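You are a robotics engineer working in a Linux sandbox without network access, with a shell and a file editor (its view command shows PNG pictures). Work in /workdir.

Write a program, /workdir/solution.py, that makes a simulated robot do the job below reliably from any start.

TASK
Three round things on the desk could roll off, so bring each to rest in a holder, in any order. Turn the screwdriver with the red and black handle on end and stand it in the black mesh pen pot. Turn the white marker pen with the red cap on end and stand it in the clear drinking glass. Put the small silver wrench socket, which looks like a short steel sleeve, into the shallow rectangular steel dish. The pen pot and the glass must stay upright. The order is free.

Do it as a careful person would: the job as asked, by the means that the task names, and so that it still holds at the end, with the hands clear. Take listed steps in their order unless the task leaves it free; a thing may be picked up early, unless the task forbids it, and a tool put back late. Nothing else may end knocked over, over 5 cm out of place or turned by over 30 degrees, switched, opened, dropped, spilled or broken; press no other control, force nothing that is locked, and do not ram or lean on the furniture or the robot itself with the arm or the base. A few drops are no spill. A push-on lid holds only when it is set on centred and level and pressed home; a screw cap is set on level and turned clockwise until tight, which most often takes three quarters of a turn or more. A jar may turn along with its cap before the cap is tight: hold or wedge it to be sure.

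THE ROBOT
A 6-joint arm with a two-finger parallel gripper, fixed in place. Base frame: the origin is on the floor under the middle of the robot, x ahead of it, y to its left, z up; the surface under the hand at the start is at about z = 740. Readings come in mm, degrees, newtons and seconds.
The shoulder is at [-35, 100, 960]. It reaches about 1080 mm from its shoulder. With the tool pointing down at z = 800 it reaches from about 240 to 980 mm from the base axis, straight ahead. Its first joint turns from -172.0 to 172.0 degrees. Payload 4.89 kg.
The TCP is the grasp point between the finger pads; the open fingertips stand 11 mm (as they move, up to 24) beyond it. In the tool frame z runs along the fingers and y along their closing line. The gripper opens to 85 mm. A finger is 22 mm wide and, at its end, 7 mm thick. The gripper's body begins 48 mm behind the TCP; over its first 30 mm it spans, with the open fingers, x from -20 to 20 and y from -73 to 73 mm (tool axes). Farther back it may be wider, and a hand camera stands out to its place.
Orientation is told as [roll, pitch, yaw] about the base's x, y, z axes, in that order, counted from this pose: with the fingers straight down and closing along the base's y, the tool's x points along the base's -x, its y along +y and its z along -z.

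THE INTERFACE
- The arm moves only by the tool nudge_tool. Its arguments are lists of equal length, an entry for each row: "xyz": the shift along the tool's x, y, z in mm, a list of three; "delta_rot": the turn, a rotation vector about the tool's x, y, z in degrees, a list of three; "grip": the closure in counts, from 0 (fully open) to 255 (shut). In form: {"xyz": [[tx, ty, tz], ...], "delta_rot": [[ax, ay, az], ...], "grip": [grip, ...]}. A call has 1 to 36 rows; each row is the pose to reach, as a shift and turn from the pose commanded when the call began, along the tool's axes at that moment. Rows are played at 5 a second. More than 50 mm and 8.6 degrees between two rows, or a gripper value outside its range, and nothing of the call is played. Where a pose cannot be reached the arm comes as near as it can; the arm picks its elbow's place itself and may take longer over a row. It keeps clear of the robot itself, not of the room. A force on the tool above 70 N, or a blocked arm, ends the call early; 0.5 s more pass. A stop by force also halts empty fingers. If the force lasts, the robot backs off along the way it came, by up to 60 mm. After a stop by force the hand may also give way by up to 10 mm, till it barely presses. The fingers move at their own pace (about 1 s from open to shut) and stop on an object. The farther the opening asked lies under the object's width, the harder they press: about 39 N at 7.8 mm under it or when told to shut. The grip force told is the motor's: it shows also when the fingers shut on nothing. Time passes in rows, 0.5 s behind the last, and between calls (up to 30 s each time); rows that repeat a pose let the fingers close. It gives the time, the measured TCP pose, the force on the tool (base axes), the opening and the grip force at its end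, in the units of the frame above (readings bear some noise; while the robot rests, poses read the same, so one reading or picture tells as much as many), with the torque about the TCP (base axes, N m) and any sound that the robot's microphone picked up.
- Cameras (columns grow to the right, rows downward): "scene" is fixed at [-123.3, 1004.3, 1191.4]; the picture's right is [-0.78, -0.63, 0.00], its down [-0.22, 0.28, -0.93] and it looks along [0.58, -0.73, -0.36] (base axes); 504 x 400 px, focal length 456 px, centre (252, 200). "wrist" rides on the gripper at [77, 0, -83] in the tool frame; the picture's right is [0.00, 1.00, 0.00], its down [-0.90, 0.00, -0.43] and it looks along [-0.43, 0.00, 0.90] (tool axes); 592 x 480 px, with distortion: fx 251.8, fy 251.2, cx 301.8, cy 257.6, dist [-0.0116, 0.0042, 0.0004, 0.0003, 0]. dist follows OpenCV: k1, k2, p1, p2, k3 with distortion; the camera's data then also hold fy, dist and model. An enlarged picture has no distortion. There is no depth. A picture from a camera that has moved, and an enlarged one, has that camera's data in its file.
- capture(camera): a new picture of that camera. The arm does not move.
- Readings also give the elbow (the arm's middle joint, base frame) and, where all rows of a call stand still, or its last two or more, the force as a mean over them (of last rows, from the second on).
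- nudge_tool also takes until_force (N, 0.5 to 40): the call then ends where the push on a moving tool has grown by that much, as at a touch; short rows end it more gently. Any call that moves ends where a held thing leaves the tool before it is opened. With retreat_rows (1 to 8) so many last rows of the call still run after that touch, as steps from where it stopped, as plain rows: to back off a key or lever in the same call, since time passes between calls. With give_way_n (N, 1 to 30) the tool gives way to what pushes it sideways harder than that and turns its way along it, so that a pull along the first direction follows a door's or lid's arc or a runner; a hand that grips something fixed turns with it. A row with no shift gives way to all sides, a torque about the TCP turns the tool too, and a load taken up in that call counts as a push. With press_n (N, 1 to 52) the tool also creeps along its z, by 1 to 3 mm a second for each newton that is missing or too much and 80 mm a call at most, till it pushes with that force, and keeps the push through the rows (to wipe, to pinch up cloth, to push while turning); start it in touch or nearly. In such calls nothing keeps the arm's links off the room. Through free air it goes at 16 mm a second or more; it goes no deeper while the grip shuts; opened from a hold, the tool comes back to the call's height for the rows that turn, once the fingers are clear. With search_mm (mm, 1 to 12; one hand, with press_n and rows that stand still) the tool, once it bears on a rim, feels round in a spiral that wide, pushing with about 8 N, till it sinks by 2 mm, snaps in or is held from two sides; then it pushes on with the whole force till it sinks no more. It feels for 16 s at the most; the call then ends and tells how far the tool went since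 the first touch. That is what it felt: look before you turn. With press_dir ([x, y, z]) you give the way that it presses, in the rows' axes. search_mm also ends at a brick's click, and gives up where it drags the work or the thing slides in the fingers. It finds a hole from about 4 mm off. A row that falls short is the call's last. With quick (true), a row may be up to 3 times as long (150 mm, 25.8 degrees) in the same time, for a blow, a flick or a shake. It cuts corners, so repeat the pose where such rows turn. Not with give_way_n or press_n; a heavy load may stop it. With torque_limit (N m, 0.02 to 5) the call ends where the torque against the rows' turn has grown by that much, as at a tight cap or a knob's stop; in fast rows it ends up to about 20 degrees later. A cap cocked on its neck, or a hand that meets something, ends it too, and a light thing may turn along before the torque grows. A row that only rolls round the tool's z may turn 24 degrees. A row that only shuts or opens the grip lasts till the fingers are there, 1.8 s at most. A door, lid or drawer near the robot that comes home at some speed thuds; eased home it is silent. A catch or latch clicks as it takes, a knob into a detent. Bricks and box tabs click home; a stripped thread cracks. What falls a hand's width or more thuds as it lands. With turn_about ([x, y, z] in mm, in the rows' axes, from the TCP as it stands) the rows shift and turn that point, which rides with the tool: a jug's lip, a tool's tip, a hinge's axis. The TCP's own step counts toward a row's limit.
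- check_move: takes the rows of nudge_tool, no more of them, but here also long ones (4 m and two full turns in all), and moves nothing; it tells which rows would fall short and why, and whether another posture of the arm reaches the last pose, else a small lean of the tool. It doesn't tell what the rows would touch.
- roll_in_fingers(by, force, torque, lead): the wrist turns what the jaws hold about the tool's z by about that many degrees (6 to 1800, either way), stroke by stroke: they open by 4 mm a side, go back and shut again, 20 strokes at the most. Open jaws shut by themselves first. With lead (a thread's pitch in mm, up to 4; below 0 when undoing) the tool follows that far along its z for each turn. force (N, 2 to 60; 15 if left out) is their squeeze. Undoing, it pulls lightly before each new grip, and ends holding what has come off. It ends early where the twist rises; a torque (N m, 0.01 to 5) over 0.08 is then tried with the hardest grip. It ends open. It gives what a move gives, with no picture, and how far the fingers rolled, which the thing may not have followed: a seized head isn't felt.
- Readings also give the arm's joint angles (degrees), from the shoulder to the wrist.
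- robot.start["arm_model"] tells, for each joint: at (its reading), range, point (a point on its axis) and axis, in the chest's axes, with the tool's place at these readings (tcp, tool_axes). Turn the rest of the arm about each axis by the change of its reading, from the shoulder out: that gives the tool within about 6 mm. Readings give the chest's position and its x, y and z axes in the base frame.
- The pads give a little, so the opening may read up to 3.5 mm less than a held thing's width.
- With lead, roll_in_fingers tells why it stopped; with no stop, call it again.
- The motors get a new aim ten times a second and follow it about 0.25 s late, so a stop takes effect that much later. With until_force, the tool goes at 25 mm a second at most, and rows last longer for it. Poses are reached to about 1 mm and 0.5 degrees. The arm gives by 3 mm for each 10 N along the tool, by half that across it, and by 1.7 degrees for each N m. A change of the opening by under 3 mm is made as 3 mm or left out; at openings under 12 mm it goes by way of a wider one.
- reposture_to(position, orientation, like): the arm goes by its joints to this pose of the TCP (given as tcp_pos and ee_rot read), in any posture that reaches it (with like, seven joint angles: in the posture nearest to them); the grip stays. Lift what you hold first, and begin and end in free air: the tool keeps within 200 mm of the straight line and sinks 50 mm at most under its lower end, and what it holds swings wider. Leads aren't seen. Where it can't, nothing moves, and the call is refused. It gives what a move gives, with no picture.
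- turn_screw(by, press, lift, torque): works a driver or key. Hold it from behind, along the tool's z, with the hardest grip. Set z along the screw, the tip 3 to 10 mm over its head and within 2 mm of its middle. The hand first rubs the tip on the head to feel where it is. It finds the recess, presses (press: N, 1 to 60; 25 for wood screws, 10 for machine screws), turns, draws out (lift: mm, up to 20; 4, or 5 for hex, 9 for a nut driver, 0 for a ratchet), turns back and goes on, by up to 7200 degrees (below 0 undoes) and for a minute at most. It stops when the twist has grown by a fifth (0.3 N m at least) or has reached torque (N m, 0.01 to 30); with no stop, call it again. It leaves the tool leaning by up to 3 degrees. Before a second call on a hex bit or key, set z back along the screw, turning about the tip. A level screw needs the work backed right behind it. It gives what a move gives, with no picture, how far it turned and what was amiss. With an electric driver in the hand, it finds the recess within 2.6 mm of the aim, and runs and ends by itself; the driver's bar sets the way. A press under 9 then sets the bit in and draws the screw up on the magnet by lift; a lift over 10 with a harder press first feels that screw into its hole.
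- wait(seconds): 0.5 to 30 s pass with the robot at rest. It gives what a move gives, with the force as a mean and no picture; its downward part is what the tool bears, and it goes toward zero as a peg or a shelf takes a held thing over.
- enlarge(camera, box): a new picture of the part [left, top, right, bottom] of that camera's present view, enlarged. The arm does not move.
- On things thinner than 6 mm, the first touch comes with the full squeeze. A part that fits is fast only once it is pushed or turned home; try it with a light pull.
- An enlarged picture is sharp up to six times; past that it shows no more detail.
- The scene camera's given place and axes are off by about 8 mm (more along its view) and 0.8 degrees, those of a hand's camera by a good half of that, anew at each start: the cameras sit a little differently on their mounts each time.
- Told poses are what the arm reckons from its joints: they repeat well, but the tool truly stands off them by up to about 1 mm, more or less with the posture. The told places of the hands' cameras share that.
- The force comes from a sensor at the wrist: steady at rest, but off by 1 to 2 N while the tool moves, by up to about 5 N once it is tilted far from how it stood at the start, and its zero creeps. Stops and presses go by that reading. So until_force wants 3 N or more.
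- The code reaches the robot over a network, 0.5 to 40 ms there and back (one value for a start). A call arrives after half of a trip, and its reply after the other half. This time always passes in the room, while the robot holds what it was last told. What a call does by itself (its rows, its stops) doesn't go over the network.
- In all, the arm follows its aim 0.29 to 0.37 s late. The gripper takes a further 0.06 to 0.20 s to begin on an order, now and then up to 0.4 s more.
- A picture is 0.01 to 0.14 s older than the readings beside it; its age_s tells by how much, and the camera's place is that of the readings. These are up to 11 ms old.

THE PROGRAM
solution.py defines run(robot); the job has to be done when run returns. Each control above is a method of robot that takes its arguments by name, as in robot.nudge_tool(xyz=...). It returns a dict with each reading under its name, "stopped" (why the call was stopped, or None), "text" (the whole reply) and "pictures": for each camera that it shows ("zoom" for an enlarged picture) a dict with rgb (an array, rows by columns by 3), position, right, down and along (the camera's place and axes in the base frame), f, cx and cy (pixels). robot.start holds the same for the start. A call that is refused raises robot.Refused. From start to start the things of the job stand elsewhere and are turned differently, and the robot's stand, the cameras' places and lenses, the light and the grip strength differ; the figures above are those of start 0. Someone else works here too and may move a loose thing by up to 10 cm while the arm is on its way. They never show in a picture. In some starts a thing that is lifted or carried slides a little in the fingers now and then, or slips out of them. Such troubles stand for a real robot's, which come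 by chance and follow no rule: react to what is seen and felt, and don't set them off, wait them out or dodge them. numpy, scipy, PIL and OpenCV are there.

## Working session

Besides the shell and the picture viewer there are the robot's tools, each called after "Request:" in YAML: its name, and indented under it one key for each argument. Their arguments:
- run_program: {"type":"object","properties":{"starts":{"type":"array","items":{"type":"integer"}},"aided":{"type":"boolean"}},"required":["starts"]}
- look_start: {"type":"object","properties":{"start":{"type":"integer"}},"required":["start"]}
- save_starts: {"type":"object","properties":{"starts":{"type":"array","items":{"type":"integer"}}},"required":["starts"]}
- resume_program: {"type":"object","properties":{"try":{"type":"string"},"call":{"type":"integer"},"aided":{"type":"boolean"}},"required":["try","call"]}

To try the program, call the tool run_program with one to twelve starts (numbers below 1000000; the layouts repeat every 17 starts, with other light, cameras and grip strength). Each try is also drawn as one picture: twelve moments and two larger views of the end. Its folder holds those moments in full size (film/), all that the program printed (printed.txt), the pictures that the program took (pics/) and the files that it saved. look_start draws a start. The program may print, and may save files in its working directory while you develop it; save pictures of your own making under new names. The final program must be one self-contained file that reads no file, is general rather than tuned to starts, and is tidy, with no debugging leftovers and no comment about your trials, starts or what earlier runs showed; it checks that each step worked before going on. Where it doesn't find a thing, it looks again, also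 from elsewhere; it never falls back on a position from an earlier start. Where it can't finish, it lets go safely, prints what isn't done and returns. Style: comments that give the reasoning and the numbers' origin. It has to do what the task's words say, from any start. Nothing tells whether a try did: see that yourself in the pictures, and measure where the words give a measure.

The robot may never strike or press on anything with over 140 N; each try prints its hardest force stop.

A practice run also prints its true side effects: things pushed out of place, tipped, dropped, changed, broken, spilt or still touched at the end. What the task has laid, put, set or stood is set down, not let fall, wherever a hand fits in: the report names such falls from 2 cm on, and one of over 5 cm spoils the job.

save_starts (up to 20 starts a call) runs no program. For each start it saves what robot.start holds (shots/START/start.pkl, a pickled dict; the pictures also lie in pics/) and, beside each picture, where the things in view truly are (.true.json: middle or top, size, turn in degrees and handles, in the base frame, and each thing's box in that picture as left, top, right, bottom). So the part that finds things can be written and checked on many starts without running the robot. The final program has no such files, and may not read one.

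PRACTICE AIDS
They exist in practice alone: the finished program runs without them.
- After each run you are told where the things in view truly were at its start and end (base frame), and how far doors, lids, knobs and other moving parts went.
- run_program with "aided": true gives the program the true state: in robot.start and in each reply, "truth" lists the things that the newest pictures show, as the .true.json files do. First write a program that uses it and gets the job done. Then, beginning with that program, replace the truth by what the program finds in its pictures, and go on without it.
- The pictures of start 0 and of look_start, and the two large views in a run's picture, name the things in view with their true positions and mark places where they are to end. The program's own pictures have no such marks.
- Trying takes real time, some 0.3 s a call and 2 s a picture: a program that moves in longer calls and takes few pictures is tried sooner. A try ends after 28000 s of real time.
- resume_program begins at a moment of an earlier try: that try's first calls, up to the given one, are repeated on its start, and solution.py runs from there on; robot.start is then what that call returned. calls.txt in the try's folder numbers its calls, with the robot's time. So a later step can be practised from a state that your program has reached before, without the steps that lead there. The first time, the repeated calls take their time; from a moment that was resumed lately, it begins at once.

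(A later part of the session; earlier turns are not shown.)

View /workdir/dev/out.png

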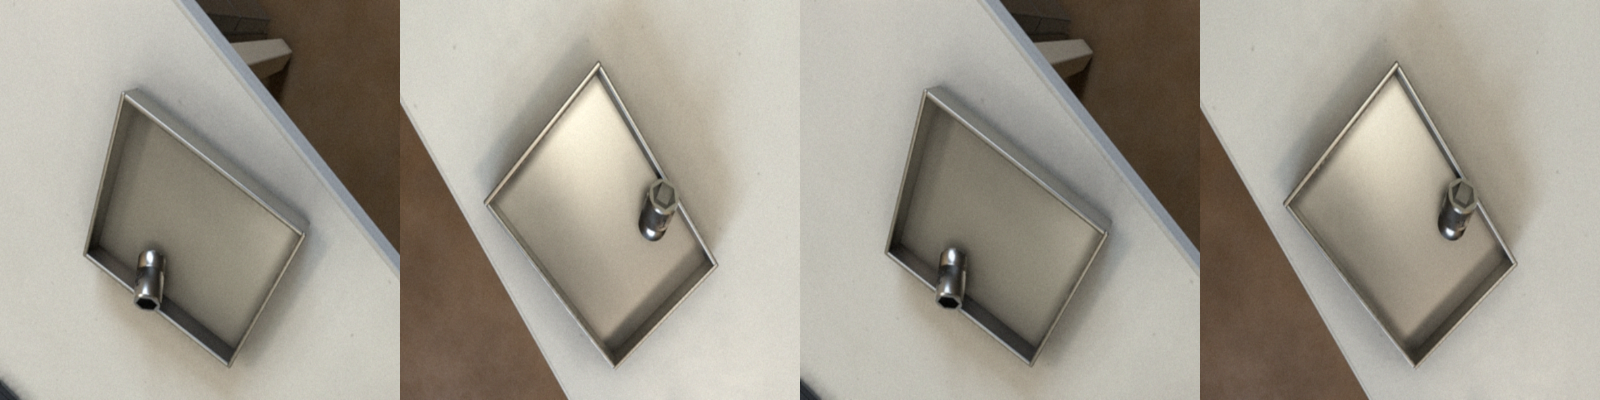

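Request:
run_program:
  starts: [312,313,314,315,316,317,318,319,320,321,322,323]

```text
start 312: the program ran to its end; ended at 280 s after 156 calls; force stops 0; side effects: none; picture: runs/028_start312/film.png
truly, at the start (base frame, mm): cross screwdriver middle [753.0, 258.0, 755.0], turned -75.0 degrees; pen pot middle [482.0, 291.0, 789.0], turned -46.0 degrees; marker pen middle [203.0, 667.0, 749.0], turned -32.0 degrees; tumbler middle [426.0, 540.0, 786.0], turned 20.0 degrees; socket middle [693.0, 35.0, 754.0], turned -55.0 degrees; steel parts dish middle [635.0, 141.0, 750.0], turned 109.0 degrees; transmitter power switch middle [698.0, 493.0, 790.0], slid to 0.0 (shut 0.0, open 10.0); elevator stick middle [763.0, 484.0, 810.0], turned to 0.0 degrees (shut 0.0, open 26.0); throttle stick middle [687.0, 541.0, 806.0], turned to -26.0 degrees (shut -26.0, open 26.0); radio transmitter middle [731.0, 519.0, 768.0], turned -45.0 degrees; aileron gimbal middle [763.0, 484.0, 777.0], turned to 0.0 degrees (shut 0.0, open 26.0); kitchen scale tare button middle [526.0, 576.0, 759.0], slid to -0.0 (shut 0.0, open 2.0); rudder gimbal middle [697.0, 551.0, 777.0], turned to 0.0 degrees (shut 0.0, open 26.0); checker step key middle [849.0, 300.0, 759.0], slid to -0.0 (shut 0.0, open 2.0); cell checker middle [841.0, 332.0, 749.0], turned -45.0 degrees
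truly, at the end (base frame, mm): cross screwdriver middle [478.0, 298.0, 845.0], turned 95.0 degrees; pen pot middle [482.0, 291.0, 789.0], turned -46.0 degrees; marker pen middle [445.0, 544.0, 817.0], turned 12.0 degrees; tumbler middle [426.0, 540.0, 786.0], turned 20.0 degrees; socket middle [633.0, 141.0, 757.0], turned -2.0 degrees; steel parts dish middle [635.0, 141.0, 750.0], turned 109.0 degrees; transmitter power switch middle [698.0, 493.0, 790.0], slid to 0.0 (shut 0.0, open 10.0); throttle stick middle [687.0, 541.0, 806.0], turned to -26.0 degrees (shut -26.0, open 26.0); elevator stick middle [763.0, 484.0, 810.0], turned to 0.0 degrees (shut 0.0, open 26.0); radio transmitter middle [731.0, 519.0, 768.0], turned -45.0 degrees; aileron gimbal middle [763.0, 484.0, 777.0], turned to 0.0 degrees (shut 0.0, open 26.0); rudder gimbal middle [697.0, 551.0, 777.0], turned to 0.0 degrees (shut 0.0, open 26.0)
truly, parts that move: transmitter power switch slides from 0 (shut) to 10 (open) mm: 0 at the start, 0 to 0 on the way, 0 at the end; elevator stick turns from 0 (shut) to 26 (open) degrees: 0 at the start, 0 to 0 on the way, 0 at the end; throttle stick turns from -26 (shut) to 26 (open) degrees: -26 at the start, -26 to -26 on the way, -26 at the end; aileron gimbal turns from 0 (shut) to 26 (open) degrees: 0 at the start, 0 to 0 on the way, 0 at the end; kitchen scale tare button slides from 0 (shut) to 2 (open) mm: -0 at the start, -0 to -0 on the way, -0 at the end; rudder gimbal turns from 0 (shut) to 26 (open) degrees: 0 at the start, 0 to 0 on the way, 0 at the end; checker step key slides from 0 (shut) to 2 (open) mm: -0 at the start, -0 to -0 on the way, -0 at the end; servo horn turns from -70 (shut) to 70 (open) degrees: 22 at the start, 22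 to 22 on the way, 22 at the end

start 313: the program ran to its end; ended at 309 s after 177 calls; force stops 0; side effects: none; picture: runs/028_start313/film.png
truly, at the start (base frame, mm): cross screwdriver middle [886.0, 178.0, 755.0], turned 46.0 degrees; pen pot middle [619.0, 427.0, 789.0], turned 57.0 degrees; marker pen middle [399.0, 549.0, 749.0], turned 127.0 degrees; tumbler middle [528.0, 579.0, 786.0], turned 0.0 degrees; socket middle [575.0, 503.0, 754.0], turned 146.0 degrees; steel parts dish middle [761.0, 347.0, 750.0], turned 93.0 degrees
truly, at the end (base frame, mm): cross screwdriver middle [609.0, 420.0, 845.0], turned -135.0 degrees; pen pot middle [619.0, 427.0, 789.0], turned 57.0 degrees; marker pen middle [490.0, 654.0, 811.0], turned 75.0 degrees; tumbler middle [485.0, 643.0, 786.0], turned -1.0 degrees; socket middle [759.0, 348.0, 757.0], turned 36.0 degrees; steel parts dish middle [761.0, 347.0, 750.0], turned 93.0 degrees; transmitter power switch middle [768.0, 564.0, 790.0], slid to 0.0 (shut 0.0, open 10.0); throttle stick middle [757.0, 612.0, 806.0], turned to -26.0 degrees (shut -26.0, open 26.0); kitchen scale tare button middle [597.0, 647.0, 759.0], slid to -0.0 (shut 0.0, open 2.0); elevator stick middle [833.0, 555.0, 810.0], turned to 0.0 degrees (shut 0.0, open 26.0); radio transmitter middle [801.0, 590.0, 768.0], turned -45.0 degrees; rudder gimbal middle [767.0, 622.0, 777.0], turned to 0.0 degrees (shut 0.0, open 26.0); aileron gimbal middle [833.0, 555.0, 777.0], turned to 0.0 degrees (shut 0.0, open 26.0); motor hold switch middle [880.0, 575.0, 804.0], turned to 18.0 degrees (shut -18.0, open 18.0); kitchen scale middle [618.0, 746.0, 749.0], turned -45.0 degrees; cell checker middle [912.0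, 403.0, 749.0], turned -45.0 degrees
truly, parts that move: aileron gimbal turns from 0 (shut) to 26 (open) degrees: 0 at the start, 0 to 0 on the way, 0 at the end; rudder gimbal turns from 0 (shut) to 26 (open) degrees: 0 at the start, 0 to 0 on the way, 0 at the end; checker step key slides from 0 (shut) to 2 (open) mm: -0 at the start, -0 to -0 on the way, -0 at the end; kitchen scale tare button slides from 0 (shut) to 2 (open) mm: -0 at the start, -0 to -0 on the way, -0 at the end; transmitter power switch slides from 0 (shut) to 10 (open) mm: 0 at the start, 0 to 0 on the way, 0 at the end; throttle stick turns from -26 (shut) to 26 (open) degrees: -26 at the start, -26 to -26 on the way, -26 at the end; elevator stick turns from 0 (shut) to 26 (open) degrees: 0 at the start, 0 to 0 on the way, 0 at the end; motor hold switch turns from -18 (shut) to 18 (open) degrees: 18 at the start, 18 to 18 on the way, 18 at the end

start 314: the program ran to its end; ended at 279 s after 161 calls; force stops 0; side effects: none; picture: runs/028_start314/film.png
truly, at the start (base frame, mm): cross screwdriver middle [656.0, 279.0, 755.0], turned 162.0 degrees; pen pot middle [599.0, 460.0, 789.0], turned -40.0 degrees; marker pen middle [232.0, 789.0, 749.0], turned 88.0 degrees; tumbler middle [351.0, 611.0, 786.0], turned 130.0 degrees; socket middle [440.0, 472.0, 754.0], turned -163.0 degrees; steel parts dish middle [846.0, 110.0, 750.0], turned 157.0 degrees; kitchen scale tare button middle [526.0, 646.0, 759.0], slid to -0.0 (shut 0.0, open 2.0); kitchen scale middle [548.0, 746.0, 749.0], turned -45.0 degrees; throttle stick middle [687.0, 612.0, 806.0], turned to -26.0 degrees (shut -26.0, open 26.0)
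truly, at the end (base frame, mm): cross screwdriver middle [603.0, 456.0, 845.0], turned -36.0 degrees; pen pot middle [599.0, 460.0, 789.0], turned -40.0 degrees; marker pen middle [365.0, 597.0, 816.0], turned 129.0 degrees; tumbler middle [351.0, 611.0, 786.0], turned 130.0 degrees; socket middle [846.0, 110.0, 757.0], turned 159.0 degrees; steel parts dish middle [846.0, 110.0, 750.0], turned 157.0 degrees; transmitter power switch middle [698.0, 564.0, 790.0], slid to 0.0 (shut 0.0, open 10.0); throttle stick middle [687.0, 612.0, 806.0], turned to -26.0 degrees (shut -26.0, open 26.0); elevator stick middle [763.0, 555.0, 810.0], turned to 0.0 degrees (shut 0.0, open 26.0); radio transmitter middle [731.0, 589.0, 768.0], turned -45.0 degrees; rudder gimbal middle [697.0, 622.0, 777.0], turned to 0.0 degrees (shut 0.0, open 26.0); kitchen scale tare button middle [526.0, 646.0, 759.0], slid to -0.0 (shut 0.0, open 2.0); aileron gimbal middle [763.0, 555.0, 777.0], turned to 0.0 degrees (shut 0.0, open 26.0); motor hold switch middle [809.0, 574.0, 804.0], turned to 18.0 degrees (shut -18.0, open 18.0); kitchen scale middle [548.0, 746.0, 749.0], turned -45.0 degrees; cell checker middle [841.0, 403.0, 749.0], turned -45.0 degrees
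truly, parts that move: kitchen scale tare button slides from 0 (shut) to 2 (open) mm: -0 at the start, -0 to -0 on the way, -0 at the end; throttle stick turns from -26 (shut) to 26 (open) degrees: -26 at the start, -26 to -26 on the way, -26 at the end; checker step key slides from 0 (shut) to 2 (open) mm: -0 at the start, -0 to -0 on the way, -0 at the end; elevator stick turns from 0 (shut) to 26 (open) degrees: 0 at the start, 0 to 0 on the way, 0 at the end; aileron gimbal turns from 0 (shut) to 26 (open) degrees: 0 at the start, 0 to 0 on the way, 0 at the end; motor hold switch turns from -18 (shut) to 18 (open) degrees: 18 at the start, 18 to 18 on the way, 18 at the end; rudder gimbal turns from 0 (shut) to 26 (open) degrees: 0 at the start, 0 to 0 on the way, 0 at the end; transmitter power switch slides from 0 (shut) to 10 (open) mm: 0 at the start, 0 to 0 on the way, 0 at the end

start 315: the program ran to its end; ended at 315 s after 179 calls; force stops 0; side effects: none; picture: runs/028_start315/film.png
truly, at the start (base frame, mm): cross screwdriver middle [817.0, 200.0, 755.0], turned -48.0 degrees; pen pot middle [556.0, 238.0, 789.0], turned 46.0 degrees; marker pen middle [263.0, 658.0, 749.0], turned -30.0 degrees; tumbler middle [582.0, 354.0, 786.0], turned -141.0 degrees; socket middle [460.0, 285.0, 754.0], turned 146.0 degrees; steel parts dish middle [808.0, 66.0, 750.0], turned 110.0 degrees; kitchen scale tare button middle [526.0, 576.0, 759.0], slid to -0.0 (shut 0.0, open 2.0)
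truly, at the end (base frame, mm): cross screwdriver middle [556.0, 232.0, 845.0], turned -59.0 degrees; pen pot middle [556.0, 238.0, 789.0], turned 46.0 degrees; marker pen middle [602.0, 349.0, 817.0], turned -16.0 degrees; tumbler middle [582.0, 354.0, 786.0], turned -141.0 degrees; socket middle [808.0, 67.0, 757.0], turned 155.0 degrees; steel parts dish middle [808.0, 66.0, 750.0], turned 110.0 degrees; transmitter power switch middle [698.0, 493.0, 790.0], slid to 0.0 (shut 0.0, open 10.0); elevator stick middle [763.0, 484.0, 810.0], turned to 0.0 degrees (shut 0.0, open 26.0); throttle stick middle [687.0, 541.0, 806.0], turned to -26.0 degrees (shut -26.0, open 26.0); radio transmitter middle [731.0, 519.0, 768.0], turned -45.0 degrees; aileron gimbal middle [763.0, 484.0, 777.0], turned to 0.0 degrees (shut 0.0, open 26.0); kitchen scale tare button middle [526.0, 576.0, 759.0], slid to -0.0 (shut 0.0, open 2.0); checker step key middle [849.0, 300.0, 759.0], slid to -0.0 (shut 0.0, open 2.0); rudder gimbal middle [697.0, 551.0, 777.0], turned to 0.0 degrees (shut 0.0, open 26.0); cell checker middle [841.0, 332.0, 749.0], turned -45.0 degrees; motor hold switch middle [809.0, 504.0, 804.0], turned to 18.0 degrees (shut -18.0, open 18.0)
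truly, parts that move: kitchen scale tare button slides from 0 (shut) to 2 (open) mm: -0 at the start, -0 to -0 on the way, -0 at the end; elevator stick turns from 0 (shut) to 26 (open) degrees: 0 at the start, 0 to 0 on the way, 0 at the end; aileron gimbal turns from 0 (shut) to 26 (open) degrees: 0 at the start, 0 to 0 on the way, 0 at the end; throttle stick turns from -26 (shut) to 26 (open) degrees: -26 at the start, -26 to -26 on the way, -26 at the end; rudder gimbal turns from 0 (shut) to 26 (open) degrees: 0 at the start, 0 to 0 on the way, 0 at the end; servo horn turns from -70 (shut) to 70 (open) degrees: 22 at the start, 22 to 22 on the way, 22 at the end; transmitter power switch slides from 0 (shut) to 10 (open) mm: 0 at the start, 0 to 0 on the way, 0 at the end; checker step key slides from 0 (shut) to 2 (open) mm: -0 at the start, -0 to -0 on the way, -0 at the end

start 316: the program ran to its end; ended at 279 s after 163 calls; force stops 0; side effects: none; picture: runs/028_start316/film.png
truly, at the start (base frame, mm): cross screwdriver middle [742.0, 233.0, 755.0], turned 33.0 degrees; pen pot middle [612.0, 447.0, 789.0], turned -156.0 degrees; marker pen middle [236.0, 583.0, 749.0], turned 91.0 degrees; tumbler middle [408.0, 511.0, 786.0], turned -127.0 degrees; socket middle [662.0, 266.0, 754.0], turned -24.0 degrees; steel parts dish middle [776.0, 89.0, 750.0], turned -64.0 degrees; kitchen scale tare button middle [526.0, 647.0, 759.0], slid to -0.0 (shut 0.0, open 2.0); throttle stick middle [686.0, 612.0, 806.0], turned to -26.0 degrees (shut -26.0, open 26.0); transmitter power switch middle [698.0, 564.0, 790.0], slid to 0.0 (shut 0.0, open 10.0); rudder gimbal middle [696.0, 622.0, 777.0], turned to 0.0 degrees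 (shut 0.0, open 26.0); elevator stick middle [763.0, 555.0, 810.0], turned to 0.0 degrees (shut 0.0, open 26.0); radio transmitter middle [731.0, 590.0, 768.0], turned -45.0 degrees
truly, at the end (base frame, mm): cross screwdriver middle [607.0, 440.0, 845.0], turned -119.0 degrees; pen pot middle [612.0, 447.0, 789.0], turned -156.0 degrees; marker pen middle [414.0, 492.0, 817.0], turned 106.0 degrees; tumbler middle [408.0, 511.0, 786.0], turned -127.0 degrees; socket middle [777.0, 90.0, 757.0], turned -100.0 degrees; steel parts dish middle [776.0, 89.0, 750.0], turned -64.0 degrees; transmitter power switch middle [698.0, 564.0, 790.0], slid to 0.0 (shut 0.0, open 10.0); throttle stick middle [686.0, 612.0, 806.0], turned to -26.0 degrees (shut -26.0, open 26.0); elevator stick middle [763.0, 555.0, 810.0], turned to 0.0 degrees (shut 0.0, open 26.0); radio transmitter middle [731.0, 590.0, 768.0], turned -45.0 degrees; rudder gimbal middle [696.0, 622.0, 777.0], turned to 0.0 degrees (shut 0.0, open 26.0); aileron gimbal middle [763.0, 555.0, 777.0], turned to 0.0 degrees (shut 0.0, open 26.0); kitchen scale tare button middle [526.0, 647.0, 759.0], slid to -0.0 (shut 0.0, open 2.0); motor hold switch middle [809.0, 575.0, 804.0], turned to 18.0 degrees (shut -18.0, open 18.0); cell checker middle [841.0, 403.0, 749.0], turned -45.0 degrees; checker step key middle [848.0, 371.0, 759.0], slid to -0.0 (shut 0.0, open 2.0)
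truly, parts that move: kitchen scale tare button slides from 0 (shut) to 2 (open) mm: -0 at the start, -0 to -0 on the way, -0 at the end; throttle stick turns from -26 (shut) to 26 (open) degrees: -26 at the start, -26 to -26 on the way, -26 at the end; transmitter power switch slides from 0 (shut) to 10 (open) mm: 0 at the start, 0 to 0 on the way, 0 at the end; rudder gimbal turns from 0 (shut) to 26 (open) degrees: 0 at the start, 0 to 0 on the way, 0 at the end; elevator stick turns from 0 (shut) to 26 (open) degrees: 0 at the start, 0 to 0 on the way, 0 at the end; aileron gimbal turns from 0 (shut) to 26 (open) degrees: 0 at the start, 0 to 0 on the way, 0 at the end; checker step key slides from 0 (shut) to 2 (open) mm: -0 at the start, -0 to -0 on the way, -0 at the end; motor hold switch turns from -18 (shut) to 18 (open) degrees: 18 at the start, 18 to 18 on the way, 18 at the end

start 317: the program ran to its end; ended at 286 s after 165 calls; force stops 0; side effects: none; picture: runs/028_start317/film.png
truly, at the start (base frame, mm): cross screwdriver middle [841.0, 267.0, 755.0], turned -61.0 degrees; pen pot middle [687.0, 235.0, 789.0], turned -160.0 degrees; marker pen middle [237.0, 655.0, 749.0], turned -15.0 degrees; tumbler middle [421.0, 563.0, 786.0], turned 65.0 degrees; socket middle [720.0, 123.0, 754.0], turned -13.0 degrees; steel parts dish middle [858.0, -27.0, 750.0], turned 42.0 degrees
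truly, at the end (base frame, mm): cross screwdriver middle [694.0, 314.0, 844.0], turned -21.0 degrees; pen pot middle [675.0, 326.0, 789.0], turned -162.0 degrees; marker pen middle [433.0, 557.0, 812.0], turned -4.0 degrees; tumbler middle [422.0, 563.0, 786.0], turned 65.0 degrees; socket middle [861.0, -28.0, 757.0], turned -10.0 degrees; steel parts dish middle [858.0, -27.0, 750.0], turned 42.0 degrees; transmitter power switch middle [769.0, 493.0, 790.0], slid to 0.0 (shut 0.0, open 10.0); elevator stick middle [834.0, 484.0, 810.0], turned to 0.0 degrees (shut 0.0, open 26.0); throttle stick middle [757.0, 541.0, 806.0], turned to -26.0 degrees (shut -26.0, open 26.0); radio transmitter middle [802.0, 519.0, 768.0], turned -45.0 degrees; aileron gimbal middle [834.0, 484.0, 777.0], turned to 0.0 degrees (shut 0.0, open 26.0); checker step key middle [919.0, 300.0, 759.0], slid to -0.0 (shut 0.0, open 2.0); cell checker middle [912.0, 332.0, 749.0], turned -45.0 degrees; rudder gimbal middle [767.0, 551.0, 777.0], turned to 0.0 degrees (shut 0.0, open 26.0); motor hold switch middle [880.0, 504.0, 804.0], turned to 18.0 degrees (shut -18.0, open 18.0); kitchen scale tare button middle [597.0, 576.0, 759.0], slid to -0.0 (shut 0.0, open 2.0)
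truly, parts that move: checker step key slides from 0 (shut) to 2 (open) mm: -0 at the start, -0 to -0 on the way, -0 at the end; transmitter power switch slides from 0 (shut) to 10 (open) mm: 0 at the start, 0 to 0 on the way, 0 at the end; elevator stick turns from 0 (shut) to 26 (open) degrees: 0 at the start, 0 to 0 on the way, 0 at the end; throttle stick turns from -26 (shut) to 26 (open) degrees: -26 at the start, -26 to -26 on the way, -26 at the end; aileron gimbal turns from 0 (shut) to 26 (open) degrees: 0 at the start, 0 to 0 on the way, 0 at the end; rudder gimbal turns from 0 (shut) to 26 (open) degrees: 0 at the start, 0 to 0 on the way, 0 at the end; motor hold switch turns from -18 (shut) to 18 (open) degrees: 18 at the start, 18 to 18 on the way, 18 at the end; kitchen scale tare button slides from 0 (shut) to 2 (open) mm: -0 at the start, -0 to -0 on the way, -0 at the end

start 318: the program ran to its end; ended at 277 s after 161 calls; force stops 0; side effects: none; picture: runs/028_start318/film.png
truly, at the start (base frame, mm): cross screwdriver middle [892.0, 135.0, 755.0], turned -133.0 degrees; pen pot middle [577.0, 383.0, 789.0], turned 168.0 degrees; marker pen middle [349.0, 469.0, 749.0], turned 140.0 degrees; tumbler middle [359.0, 704.0, 786.0], turned -10.0 degrees; socket middle [809.0, 264.0, 754.0], turned 42.0 degrees; steel parts dish middle [662.0, 206.0, 750.0], turned 146.0 degrees
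truly, at the end (base frame, mm): cross screwdriver middle [581.0, 361.0, 844.0], turned -76.0 degrees; pen pot middle [577.0, 383.0, 789.0], turned 168.0 degrees; marker pen middle [363.0, 714.0, 812.0], turned 75.0 degrees; tumbler middle [359.0, 704.0, 786.0], turned -10.0 degrees; socket middle [662.0, 205.0, 757.0], turned 43.0 degrees; steel parts dish middle [662.0, 206.0, 750.0], turned 147.0 degrees; transmitter power switch middle [733.0, 528.0, 790.0], slid to 0.0 (shut 0.0, open 10.0); throttle stick middle [722.0, 576.0, 806.0], turned to -26.0 degrees (shut -26.0, open 26.0); elevator stick middle [798.0, 520.0, 810.0], turned to 0.0 degrees (shut 0.0, open 26.0); radio transmitter middle [766.0, 554.0, 768.0], turned -45.0 degrees; aileron gimbal middle [798.0, 520.0, 777.0], turned to 0.0 degrees (shut 0.0, open 26.0); rudder gimbal middle [732.0, 586.0, 777.0], turned to 0.0 degrees (shut 0.0, open 26.0); motor hold switch middle [844.0, 539.0, 804.0], turned to 18.0 degrees (shut -18.0, open 18.0); checker step key middle [884.0, 335.0, 759.0], slid to -0.0 (shut 0.0, open 2.0); cell checker middle [877.0, 368.0, 749.0], turned -45.0 degrees
truly, parts that move: elevator stick turns from 0 (shut) to 26 (open) degrees: 0 at the start, 0 to 0 on the way, 0 at the end; aileron gimbal turns from 0 (shut) to 26 (open) degrees: 0 at the start, 0 to 0 on the way, 0 at the end; throttle stick turns from -26 (shut) to 26 (open) degrees: -26 at the start, -26 to -26 on the way, -26 at the end; rudder gimbal turns from 0 (shut) to 26 (open) degrees: 0 at the start, 0 to 0 on the way, 0 at the end; checker step key slides from 0 (shut) to 2 (open) mm: -0 at the start, -0 to -0 on the way, -0 at the end; motor hold switch turns from -18 (shut) to 18 (open) degrees: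 18 at the start, 18 to 18 on the way, 18 at the end; steel box latch turns from 0 (shut) to 110 (open) degrees: -0 at the start, -0 to -0 on the way, -0 at the end; kitchen scale tare button slides from 0 (shut) to 2 (open) mm: -0 at the start, -0 to -0 on the way, -0 at the end

start 319: the program ran to its end; ended at 335 s after 190 calls; force stops 0; side effects: none; picture: runs/028_start319/film.png
truly, at the start (base frame, mm): cross screwdriver middle [712.0, 158.0, 755.0], turned 142.0 degrees; pen pot middle [517.0, 366.0, 789.0], turned 127.0 degrees; marker pen middle [340.0, 735.0, 749.0], turned 168.0 degrees; tumbler middle [446.0, 568.0, 786.0], turned -113.0 degrees; socket middle [722.0, 356.0, 754.0], turned 34.0 degrees; steel parts dish middle [954.0, 179.0, 750.0], turned 28.0 degrees
truly, at the end (base frame, mm): cross screwdriver middle [521.0, 362.0, 845.0], turned -29.0 degrees; pen pot middle [517.0, 366.0, 789.0], turned 127.0 degrees; marker pen middle [435.0, 569.0, 812.0], turned 160.0 degrees; tumbler middle [446.0, 568.0, 786.0], turned -113.0 degrees; socket middle [958.0, 177.0, 757.0], turned 20.0 degrees; steel parts dish middle [954.0, 179.0, 750.0], turned 28.0 degrees; kitchen scale tare button middle [597.0, 646.0, 759.0], slid to -0.0 (shut 0.0, open 2.0); transmitter power switch middle [769.0, 564.0, 790.0], slid to 0.0 (shut 0.0, open 10.0); throttle stick middle [757.0, 612.0, 806.0], turned to -26.0 degrees (shut -26.0, open 26.0); radio transmitter middle [802.0, 589.0, 768.0], turned -45.0 degrees; elevator stick middle [834.0, 555.0, 810.0], turned to 0.0 degrees (shut 0.0, open 26.0); rudder gimbal middle [767.0, 622.0, 777.0], turned to 0.0 degrees (shut 0.0, open 26.0)
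truly, parts that move: elevator stick turns from 0 (shut) to 26 (open) degrees: 0 at the start, 0 to 0 on the way, 0 at the end; aileron gimbal turns from 0 (shut) to 26 (open) degrees: 0 at the start, 0 to 0 on the way, 0 at the end; rudder gimbal turns from 0 (shut) to 26 (open) degrees: 0 at the start, 0 to 0 on the way, 0 at the end; checker step key slides from 0 (shut) to 2 (open) mm: -0 at the start, -0 to -0 on the way, -0 at the end; kitchen scale tare button slides from 0 (shut) to 2 (open) mm: -0 at the start, -0 to -0 on the way, -0 at the end; transmitter power switch slides from 0 (shut) to 10 (open) mm: 0 at the start, 0 to 0 on the way, 0 at the end; throttle stick turns from -26 (shut) to 26 (open) degrees: -26 at the start, -26 to -26 on the way, -26 at the end; motor hold switch turns from -18 (shut) to 18 (open) degrees: 18 at the start, 18 to 18 on the way, 18 at the end

start 320: the program ran to its end; ended at 288 s after 159 calls; force stops 0; side effects: none; picture: runs/028_start320/film.png
truly, at the start (base frame, mm): cross screwdriver middle [813.0, 242.0, 755.0], turned -13.0 degrees; pen pot middle [496.0, 328.0, 789.0], turned 113.0 degrees; marker pen middle [315.0, 531.0, 749.0], turned 33.0 degrees; tumbler middle [492.0, 544.0, 786.0], turned 3.0 degrees; socket middle [636.0, 458.0, 754.0], turned -20.0 degrees; steel parts dish middle [869.0, 37.0, 750.0], turned 27.0 degrees
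truly, at the end (base frame, mm): cross screwdriver middle [477.0, 337.0, 846.0], turned 149.0 degrees; pen pot middle [496.0, 328.0, 789.0], turned 113.0 degrees; marker pen middle [513.0, 544.0, 817.0], turned 6.0 degrees; tumbler middle [492.0, 544.0, 786.0], turned 3.0 degrees; socket middle [867.0, 36.0, 757.0], turned -107.0 degrees; steel parts dish middle [869.0, 37.0, 750.0], turned 27.0 degrees; kitchen scale tare button middle [597.0, 576.0, 759.0], slid to -0.0 (shut 0.0, open 2.0); transmitter power switch middle [769.0, 493.0, 790.0], slid to 0.0 (shut 0.0, open 10.0); throttle stick middle [757.0, 541.0, 806.0], turned to -26.0 degrees (shut -26.0, open 26.0); radio transmitter middle [802.0, 519.0, 768.0], turned -45.0 degrees; rudder gimbal middle [767.0, 551.0, 777.0], turned to 0.0 degrees (shut 0.0, open 26.0); elevator stick middle [834.0, 484.0, 810.0], turned to 0.0 degrees (shut 0.0, open 26.0)
truly, parts that move: aileron gimbal turns from 0 (shut) to 26 (open) degrees: 0 at the start, 0 to 0 on the way, 0 at the end; transmitter power switch slides from 0 (shut) to 10 (open) mm: 0 at the start, 0 to 0 on the way, 0 at the end; elevator stick turns from 0 (shut) to 26 (open) degrees: 0 at the start, 0 to 0 on the way, 0 at the end; checker step key slides from 0 (shut) to 2 (open) mm: -0 at the start, -0 to -0 on the way, -0 at the end; motor hold switch turns from -18 (shut) to 18 (open) degrees: 18 at the start, 18 to 18 on the way, 18 at the end; steel box latch turns from 0 (shut) to 110 (open) degrees: -0 at the start, -0 to -0 on the way, -0 at the end; kitchen scale tare button slides from 0 (shut) to 2 (open) mm: -0 at the start, -0 to -0 on the way, -0 at the end; throttle stick turns from -26 (shut) to 26 (open) degrees: -26 at the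 start, -26 to -26 on the way, -26 at the end

start 321: the program ran to its end; ended at 297 s after 168 calls; force stops 0; side effects: none; picture: runs/028_start321/film.png
truly, at the start (base frame, mm): cross screwdriver middle [729.0, 425.0, 755.0], turned -54.0 degrees; pen pot middle [578.0, 382.0, 789.0], turned 131.0 degrees; marker pen middle [339.0, 559.0, 749.0], turned 117.0 degrees; tumbler middle [367.0, 680.0, 786.0], turned -141.0 degrees; socket middle [720.0, 297.0, 754.0], turned -18.0 degrees; steel parts dish middle [945.0, 143.0, 750.0], turned -43.0 degrees
truly, at the end (base frame, mm): cross screwdriver middle [574.0, 389.0, 845.0], turned 95.0 degrees; pen pot middle [578.0, 382.0, 789.0], turned 131.0 degrees; marker pen middle [385.0, 668.0, 817.0], turned 145.0 degrees; tumbler middle [367.0, 680.0, 786.0], turned -141.0 degrees; socket middle [945.0, 143.0, 757.0], turned -37.0 degrees; steel parts dish middle [945.0, 143.0, 750.0], turned -43.0 degrees; transmitter power switch middle [768.0, 564.0, 790.0], slid to 0.0 (shut 0.0, open 10.0); throttle stick middle [757.0, 612.0, 806.0], turned to -26.0 degrees (shut -26.0, open 26.0); elevator stick middle [833.0, 555.0, 810.0], turned to 0.0 degrees (shut 0.0, open 26.0); kitchen scale tare button middle [597.0, 647.0, 759.0], slid to -0.0 (shut 0.0, open 2.0); radio transmitter middle [801.0, 590.0, 768.0], turned -45.0 degrees; aileron gimbal middle [833.0, 555.0, 777.0], turned to 0.0 degrees (shut 0.0, open 26.0); rudder gimbal middle [767.0, 622.0, 777.0], turned to 0.0 degrees (shut 0.0, open 26.0); checker step key middle [919.0, 371.0, 759.0], slid to -0.0 (shut 0.0, open 2.0); cell checker middle [912.0, 403.0, 749.0], turned -45.0 degrees; motor hold switch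 middle [880.0, 575.0, 804.0], turned to 18.0 degrees (shut -18.0, open 18.0)
truly, parts that move: checker step key slides from 0 (shut) to 2 (open) mm: -0 at the start, -0 to -0 on the way, -0 at the end; transmitter power switch slides from 0 (shut) to 10 (open) mm: 0 at the start, 0 to 0 on the way, 0 at the end; elevator stick turns from 0 (shut) to 26 (open) degrees: 0 at the start, 0 to 0 on the way, 0 at the end; throttle stick turns from -26 (shut) to 26 (open) degrees: -26 at the start, -26 to -26 on the way, -26 at the end; aileron gimbal turns from 0 (shut) to 26 (open) degrees: 0 at the start, 0 to 0 on the way, 0 at the end; motor hold switch turns from -18 (shut) to 18 (open) degrees: 18 at the start, 18 to 18 on the way, 18 at the end; rudder gimbal turns from 0 (shut) to 26 (open) degrees: 0 at the start, 0 to 0 on the way, 0 at the end; kitchen scale tare button slides from 0 (shut) to 2 (open) mm: -0 at the start, -0 to -0 on the way, -0 at the end

start 322: the program ran to its end; ended at 320 s after 181 calls; force stops 0; side effects: none; picture: runs/028_start322/film.png
truly, at the start (base frame, mm): cross screwdriver middle [762.0, 395.0, 755.0], turned -41.0 degrees; pen pot middle [631.0, 276.0, 789.0], turned -89.0 degrees; marker pen middle [303.0, 704.0, 749.0], turned -154.0 degrees; tumbler middle [319.0, 576.0, 786.0], turned -133.0 degrees; socket middle [897.0, 221.0, 754.0], turned -43.0 degrees; steel parts dish middle [925.0, 102.0, 750.0], turned -65.0 degrees; kitchen scale tare button middle [632.0, 611.0, 759.0], slid to -0.0 (shut 0.0, open 2.0)
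truly, at the end (base frame, mm): cross screwdriver middle [630.0, 282.0, 845.0], turned 100.0 degrees; pen pot middle [631.0, 276.0, 789.0], turned -89.0 degrees; marker pen middle [299.0, 577.0, 817.0], turned 174.0 degrees; tumbler middle [319.0, 576.0, 786.0], turned -133.0 degrees; socket middle [926.0, 100.0, 757.0], turned -79.0 degrees; steel parts dish middle [925.0, 102.0, 750.0], turned -65.0 degrees; transmitter power switch middle [804.0, 528.0, 790.0], slid to 0.0 (shut 0.0, open 10.0); elevator stick middle [869.0, 520.0, 810.0], turned to 0.0 degrees (shut 0.0, open 26.0); checker step key middle [955.0, 335.0, 759.0], slid to -0.0 (shut 0.0, open 2.0); throttle stick middle [793.0, 576.0, 806.0], turned to -26.0 degrees (shut -26.0, open 26.0); radio transmitter middle [837.0, 554.0, 768.0], turned -45.0 degrees; cell checker middle [948.0, 368.0, 749.0], turned -45.0 degrees; aileron gimbal middle [869.0, 520.0, 777.0], turned to 0.0 degrees (shut 0.0, open 26.0)
truly, parts that move: kitchen scale tare button slides from 0 (shut) to 2 (open) mm: -0 at the start, -0 to -0 on the way, -0 at the end; elevator stick turns from 0 (shut) to 26 (open) degrees: 0 at the start, 0 to 0 on the way, 0 at the end; throttle stick turns from -26 (shut) to 26 (open) degrees: -26 at the start, -26 to -26 on the way, -26 at the end; checker step key slides from 0 (shut) to 2 (open) mm: -0 at the start, -0 to -0 on the way, -0 at the end; aileron gimbal turns from 0 (shut) to 26 (open) degrees: 0 at the start, 0 to 0 on the way, 0 at the end; rudder gimbal turns from 0 (shut) to 26 (open) degrees: 0 at the start, 0 to 0 on the way, 0 at the end; motor hold switch turns from -18 (shut) to 18 (open) degrees: 18 at the start, 18 to 18 on the way, 18 at the end; transmitter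 power switch slides from 0 (shut) to 10 (open) mm: 0 at the start, 0 to 0 on the way, 0 at the end

start 323: the program ran to its end; ended at 277 s after 156 calls; force stops 0; side effects: none; picture: runs/028_start323/film.png
truly, at the start (base frame, mm): cross screwdriver middle [842.0, 315.0, 755.0], turned -23.0 degrees; pen pot middle [553.0, 386.0, 789.0], turned -15.0 degrees; marker pen middle [298.0, 610.0, 749.0], turned 143.0 degrees; tumbler middle [470.0, 472.0, 786.0], turned -144.0 degrees; socket middle [794.0, 193.0, 754.0], turned -18.0 degrees; steel parts dish middle [964.0, 168.0, 750.0], turned -150.0 degrees
truly, at the end (base frame, mm): cross screwdriver middle [556.0, 378.0, 845.0], turned -49.0 degrees; pen pot middle [553.0, 386.0, 789.0], turned -15.0 degrees; marker pen middle [477.0, 461.0, 811.0], turned 111.0 degrees; tumbler middle [470.0, 472.0, 786.0], turned -144.0 degrees; socket middle [962.0, 167.0, 757.0], turned -20.0 degrees; steel parts dish middle [964.0, 168.0, 750.0], turned -150.0 degrees; kitchen scale tare button middle [597.0, 646.0, 759.0], slid to -0.0 (shut 0.0, open 2.0); transmitter power switch middle [769.0, 564.0, 790.0], slid to 0.0 (shut 0.0, open 10.0); throttle stick middle [757.0, 612.0, 806.0], turned to -26.0 degrees (shut -26.0, open 26.0); radio transmitter middle [802.0, 589.0, 768.0], turned -45.0 degrees; elevator stick middle [834.0, 555.0, 810.0], turned to 0.0 degrees (shut 0.0, open 26.0); rudder gimbal middle [767.0, 622.0, 777.0], turned to 0.0 degrees (shut 0.0, open 26.0); aileron gimbal middle [834.0, 555.0, 777.0], turned to 0.0 degrees (shut 0.0, open 26.0); kitchen scale middle [619.0, 746.0, 749.0], turned -45.0 degrees
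truly, parts that move: elevator stick turns from 0 (shut) to 26 (open) degrees: 0 at the start, 0 to 0 on the way, 0 at the end; throttle stick turns from -26 (shut) to 26 (open) degrees: -26 at the start, -26 to -26 on the way, -26 at the end; aileron gimbal turns from 0 (shut) to 26 (open) degrees: 0 at the start, 0 to 0 on the way, 0 at the end; rudder gimbal turns from 0 (shut) to 26 (open) degrees: 0 at the start, 0 to 0 on the way, 0 at the end; checker step key slides from 0 (shut) to 2 (open) mm: -0 at the start, -0 to -0 on the way, -0 at the end; kitchen scale tare button slides from 0 (shut) to 2 (open) mm: -0 at the start, -0 to -0 on the way, -0 at the end; transmitter power switch slides from 0 (shut) to 10 (open) mm: 0 at the start, 0 to 0 on the way, 0 at the end; motor hold switch turns from -18 (shut) to 18 (open) degrees: 18 at the start, 18 to 18 on the way, 18 at the end
```

```bash
cd /workdir; cat runs/02[78]_start*/printed.txt | wc -c; ls runs/028_start313/film | tr '\n' ' '; python - <<'EOF'
import glob,cv2,numpy as np
for d in sorted(glob.glob('runs/02[78]_start*')):
    c=[l.split() for l in open(d+'/calls.txt')]; s=''.join({'nudge_tool':'n','capture':'c','enlarge':'e','wait':'W'}.get(x[-1],'?') for x in c)
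    ws=[(i+1,s[max(0,i-4):i]+'W'+s[i+1:i+7]) for i,ch in enumerate(s) if ch=='W']
    if ws: print(d[-3:],ws)
EOF
```

```text
0
00_0s.png 01_19s.png 02_30s.png 03_77s.png 04_103s.png 05_124s.png 06_141s.png 07_170s.png 08_209s.png 09_249s.png 10_277s.png 11_309s.png 300 [(98, 'nnncWncence'), (140, 'nnnnWnnnnce'), (165, 'nnnnWnnnnce'), (196, 'nnnnWnnnnce')]
301 [(41, 'nnnnWnnnnce')]
302 [(83, 'nnncWncence'), (126, 'nnncWncence')]
303 [(43, 'nnnnWnnnnce'), (116, 'nnncWncence')]
304 [(82, 'nnnnWnnnnce'), (117, 'nnncWncence'), (165, 'nnnnWnnnnce'), (190, 'nnnnWnnnnce')]
307 [(128, 'nnnnWnnnnce')]
309 [(42, 'nnnnWnnnnce')]
310 [(83, 'nnncWncence'), (124, 'nnnnWnnnnce')]
315 [(136, 'nnncWncencW'), (142, 'cencWncencn')]
316 [(83, 'nnncWncence')]
318 [(122, 'nnncWncence')]
319 [(122, 'nnnnWnnnnce')]
```

```bash
cd /workdir && python - <<'EOF'
import glob,cv2,numpy as np
ims=[]
for d in sorted(glob.glob('runs/02[78]_start*')):
    im=cv2.imread(sorted(glob.glob(d+'/film/*.png'))[-1]); h,w=im.shape[:2]
    im=cv2.resize(im[int(.30*h):int(.95*h),int(.30*w):int(.85*w)],(300,280),interpolation=cv2.INTER_CUBIC)
    cv2.putText(im,d[-3:],(4,18),0,.6,(255,0,255),2); ims.append(im)
cv2.imwrite('dev/out.png',np.vstack([np.hstack(ims[i:i+6]) for i in range(0,24,6)]))
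EOF
```

```text
(no output)
```

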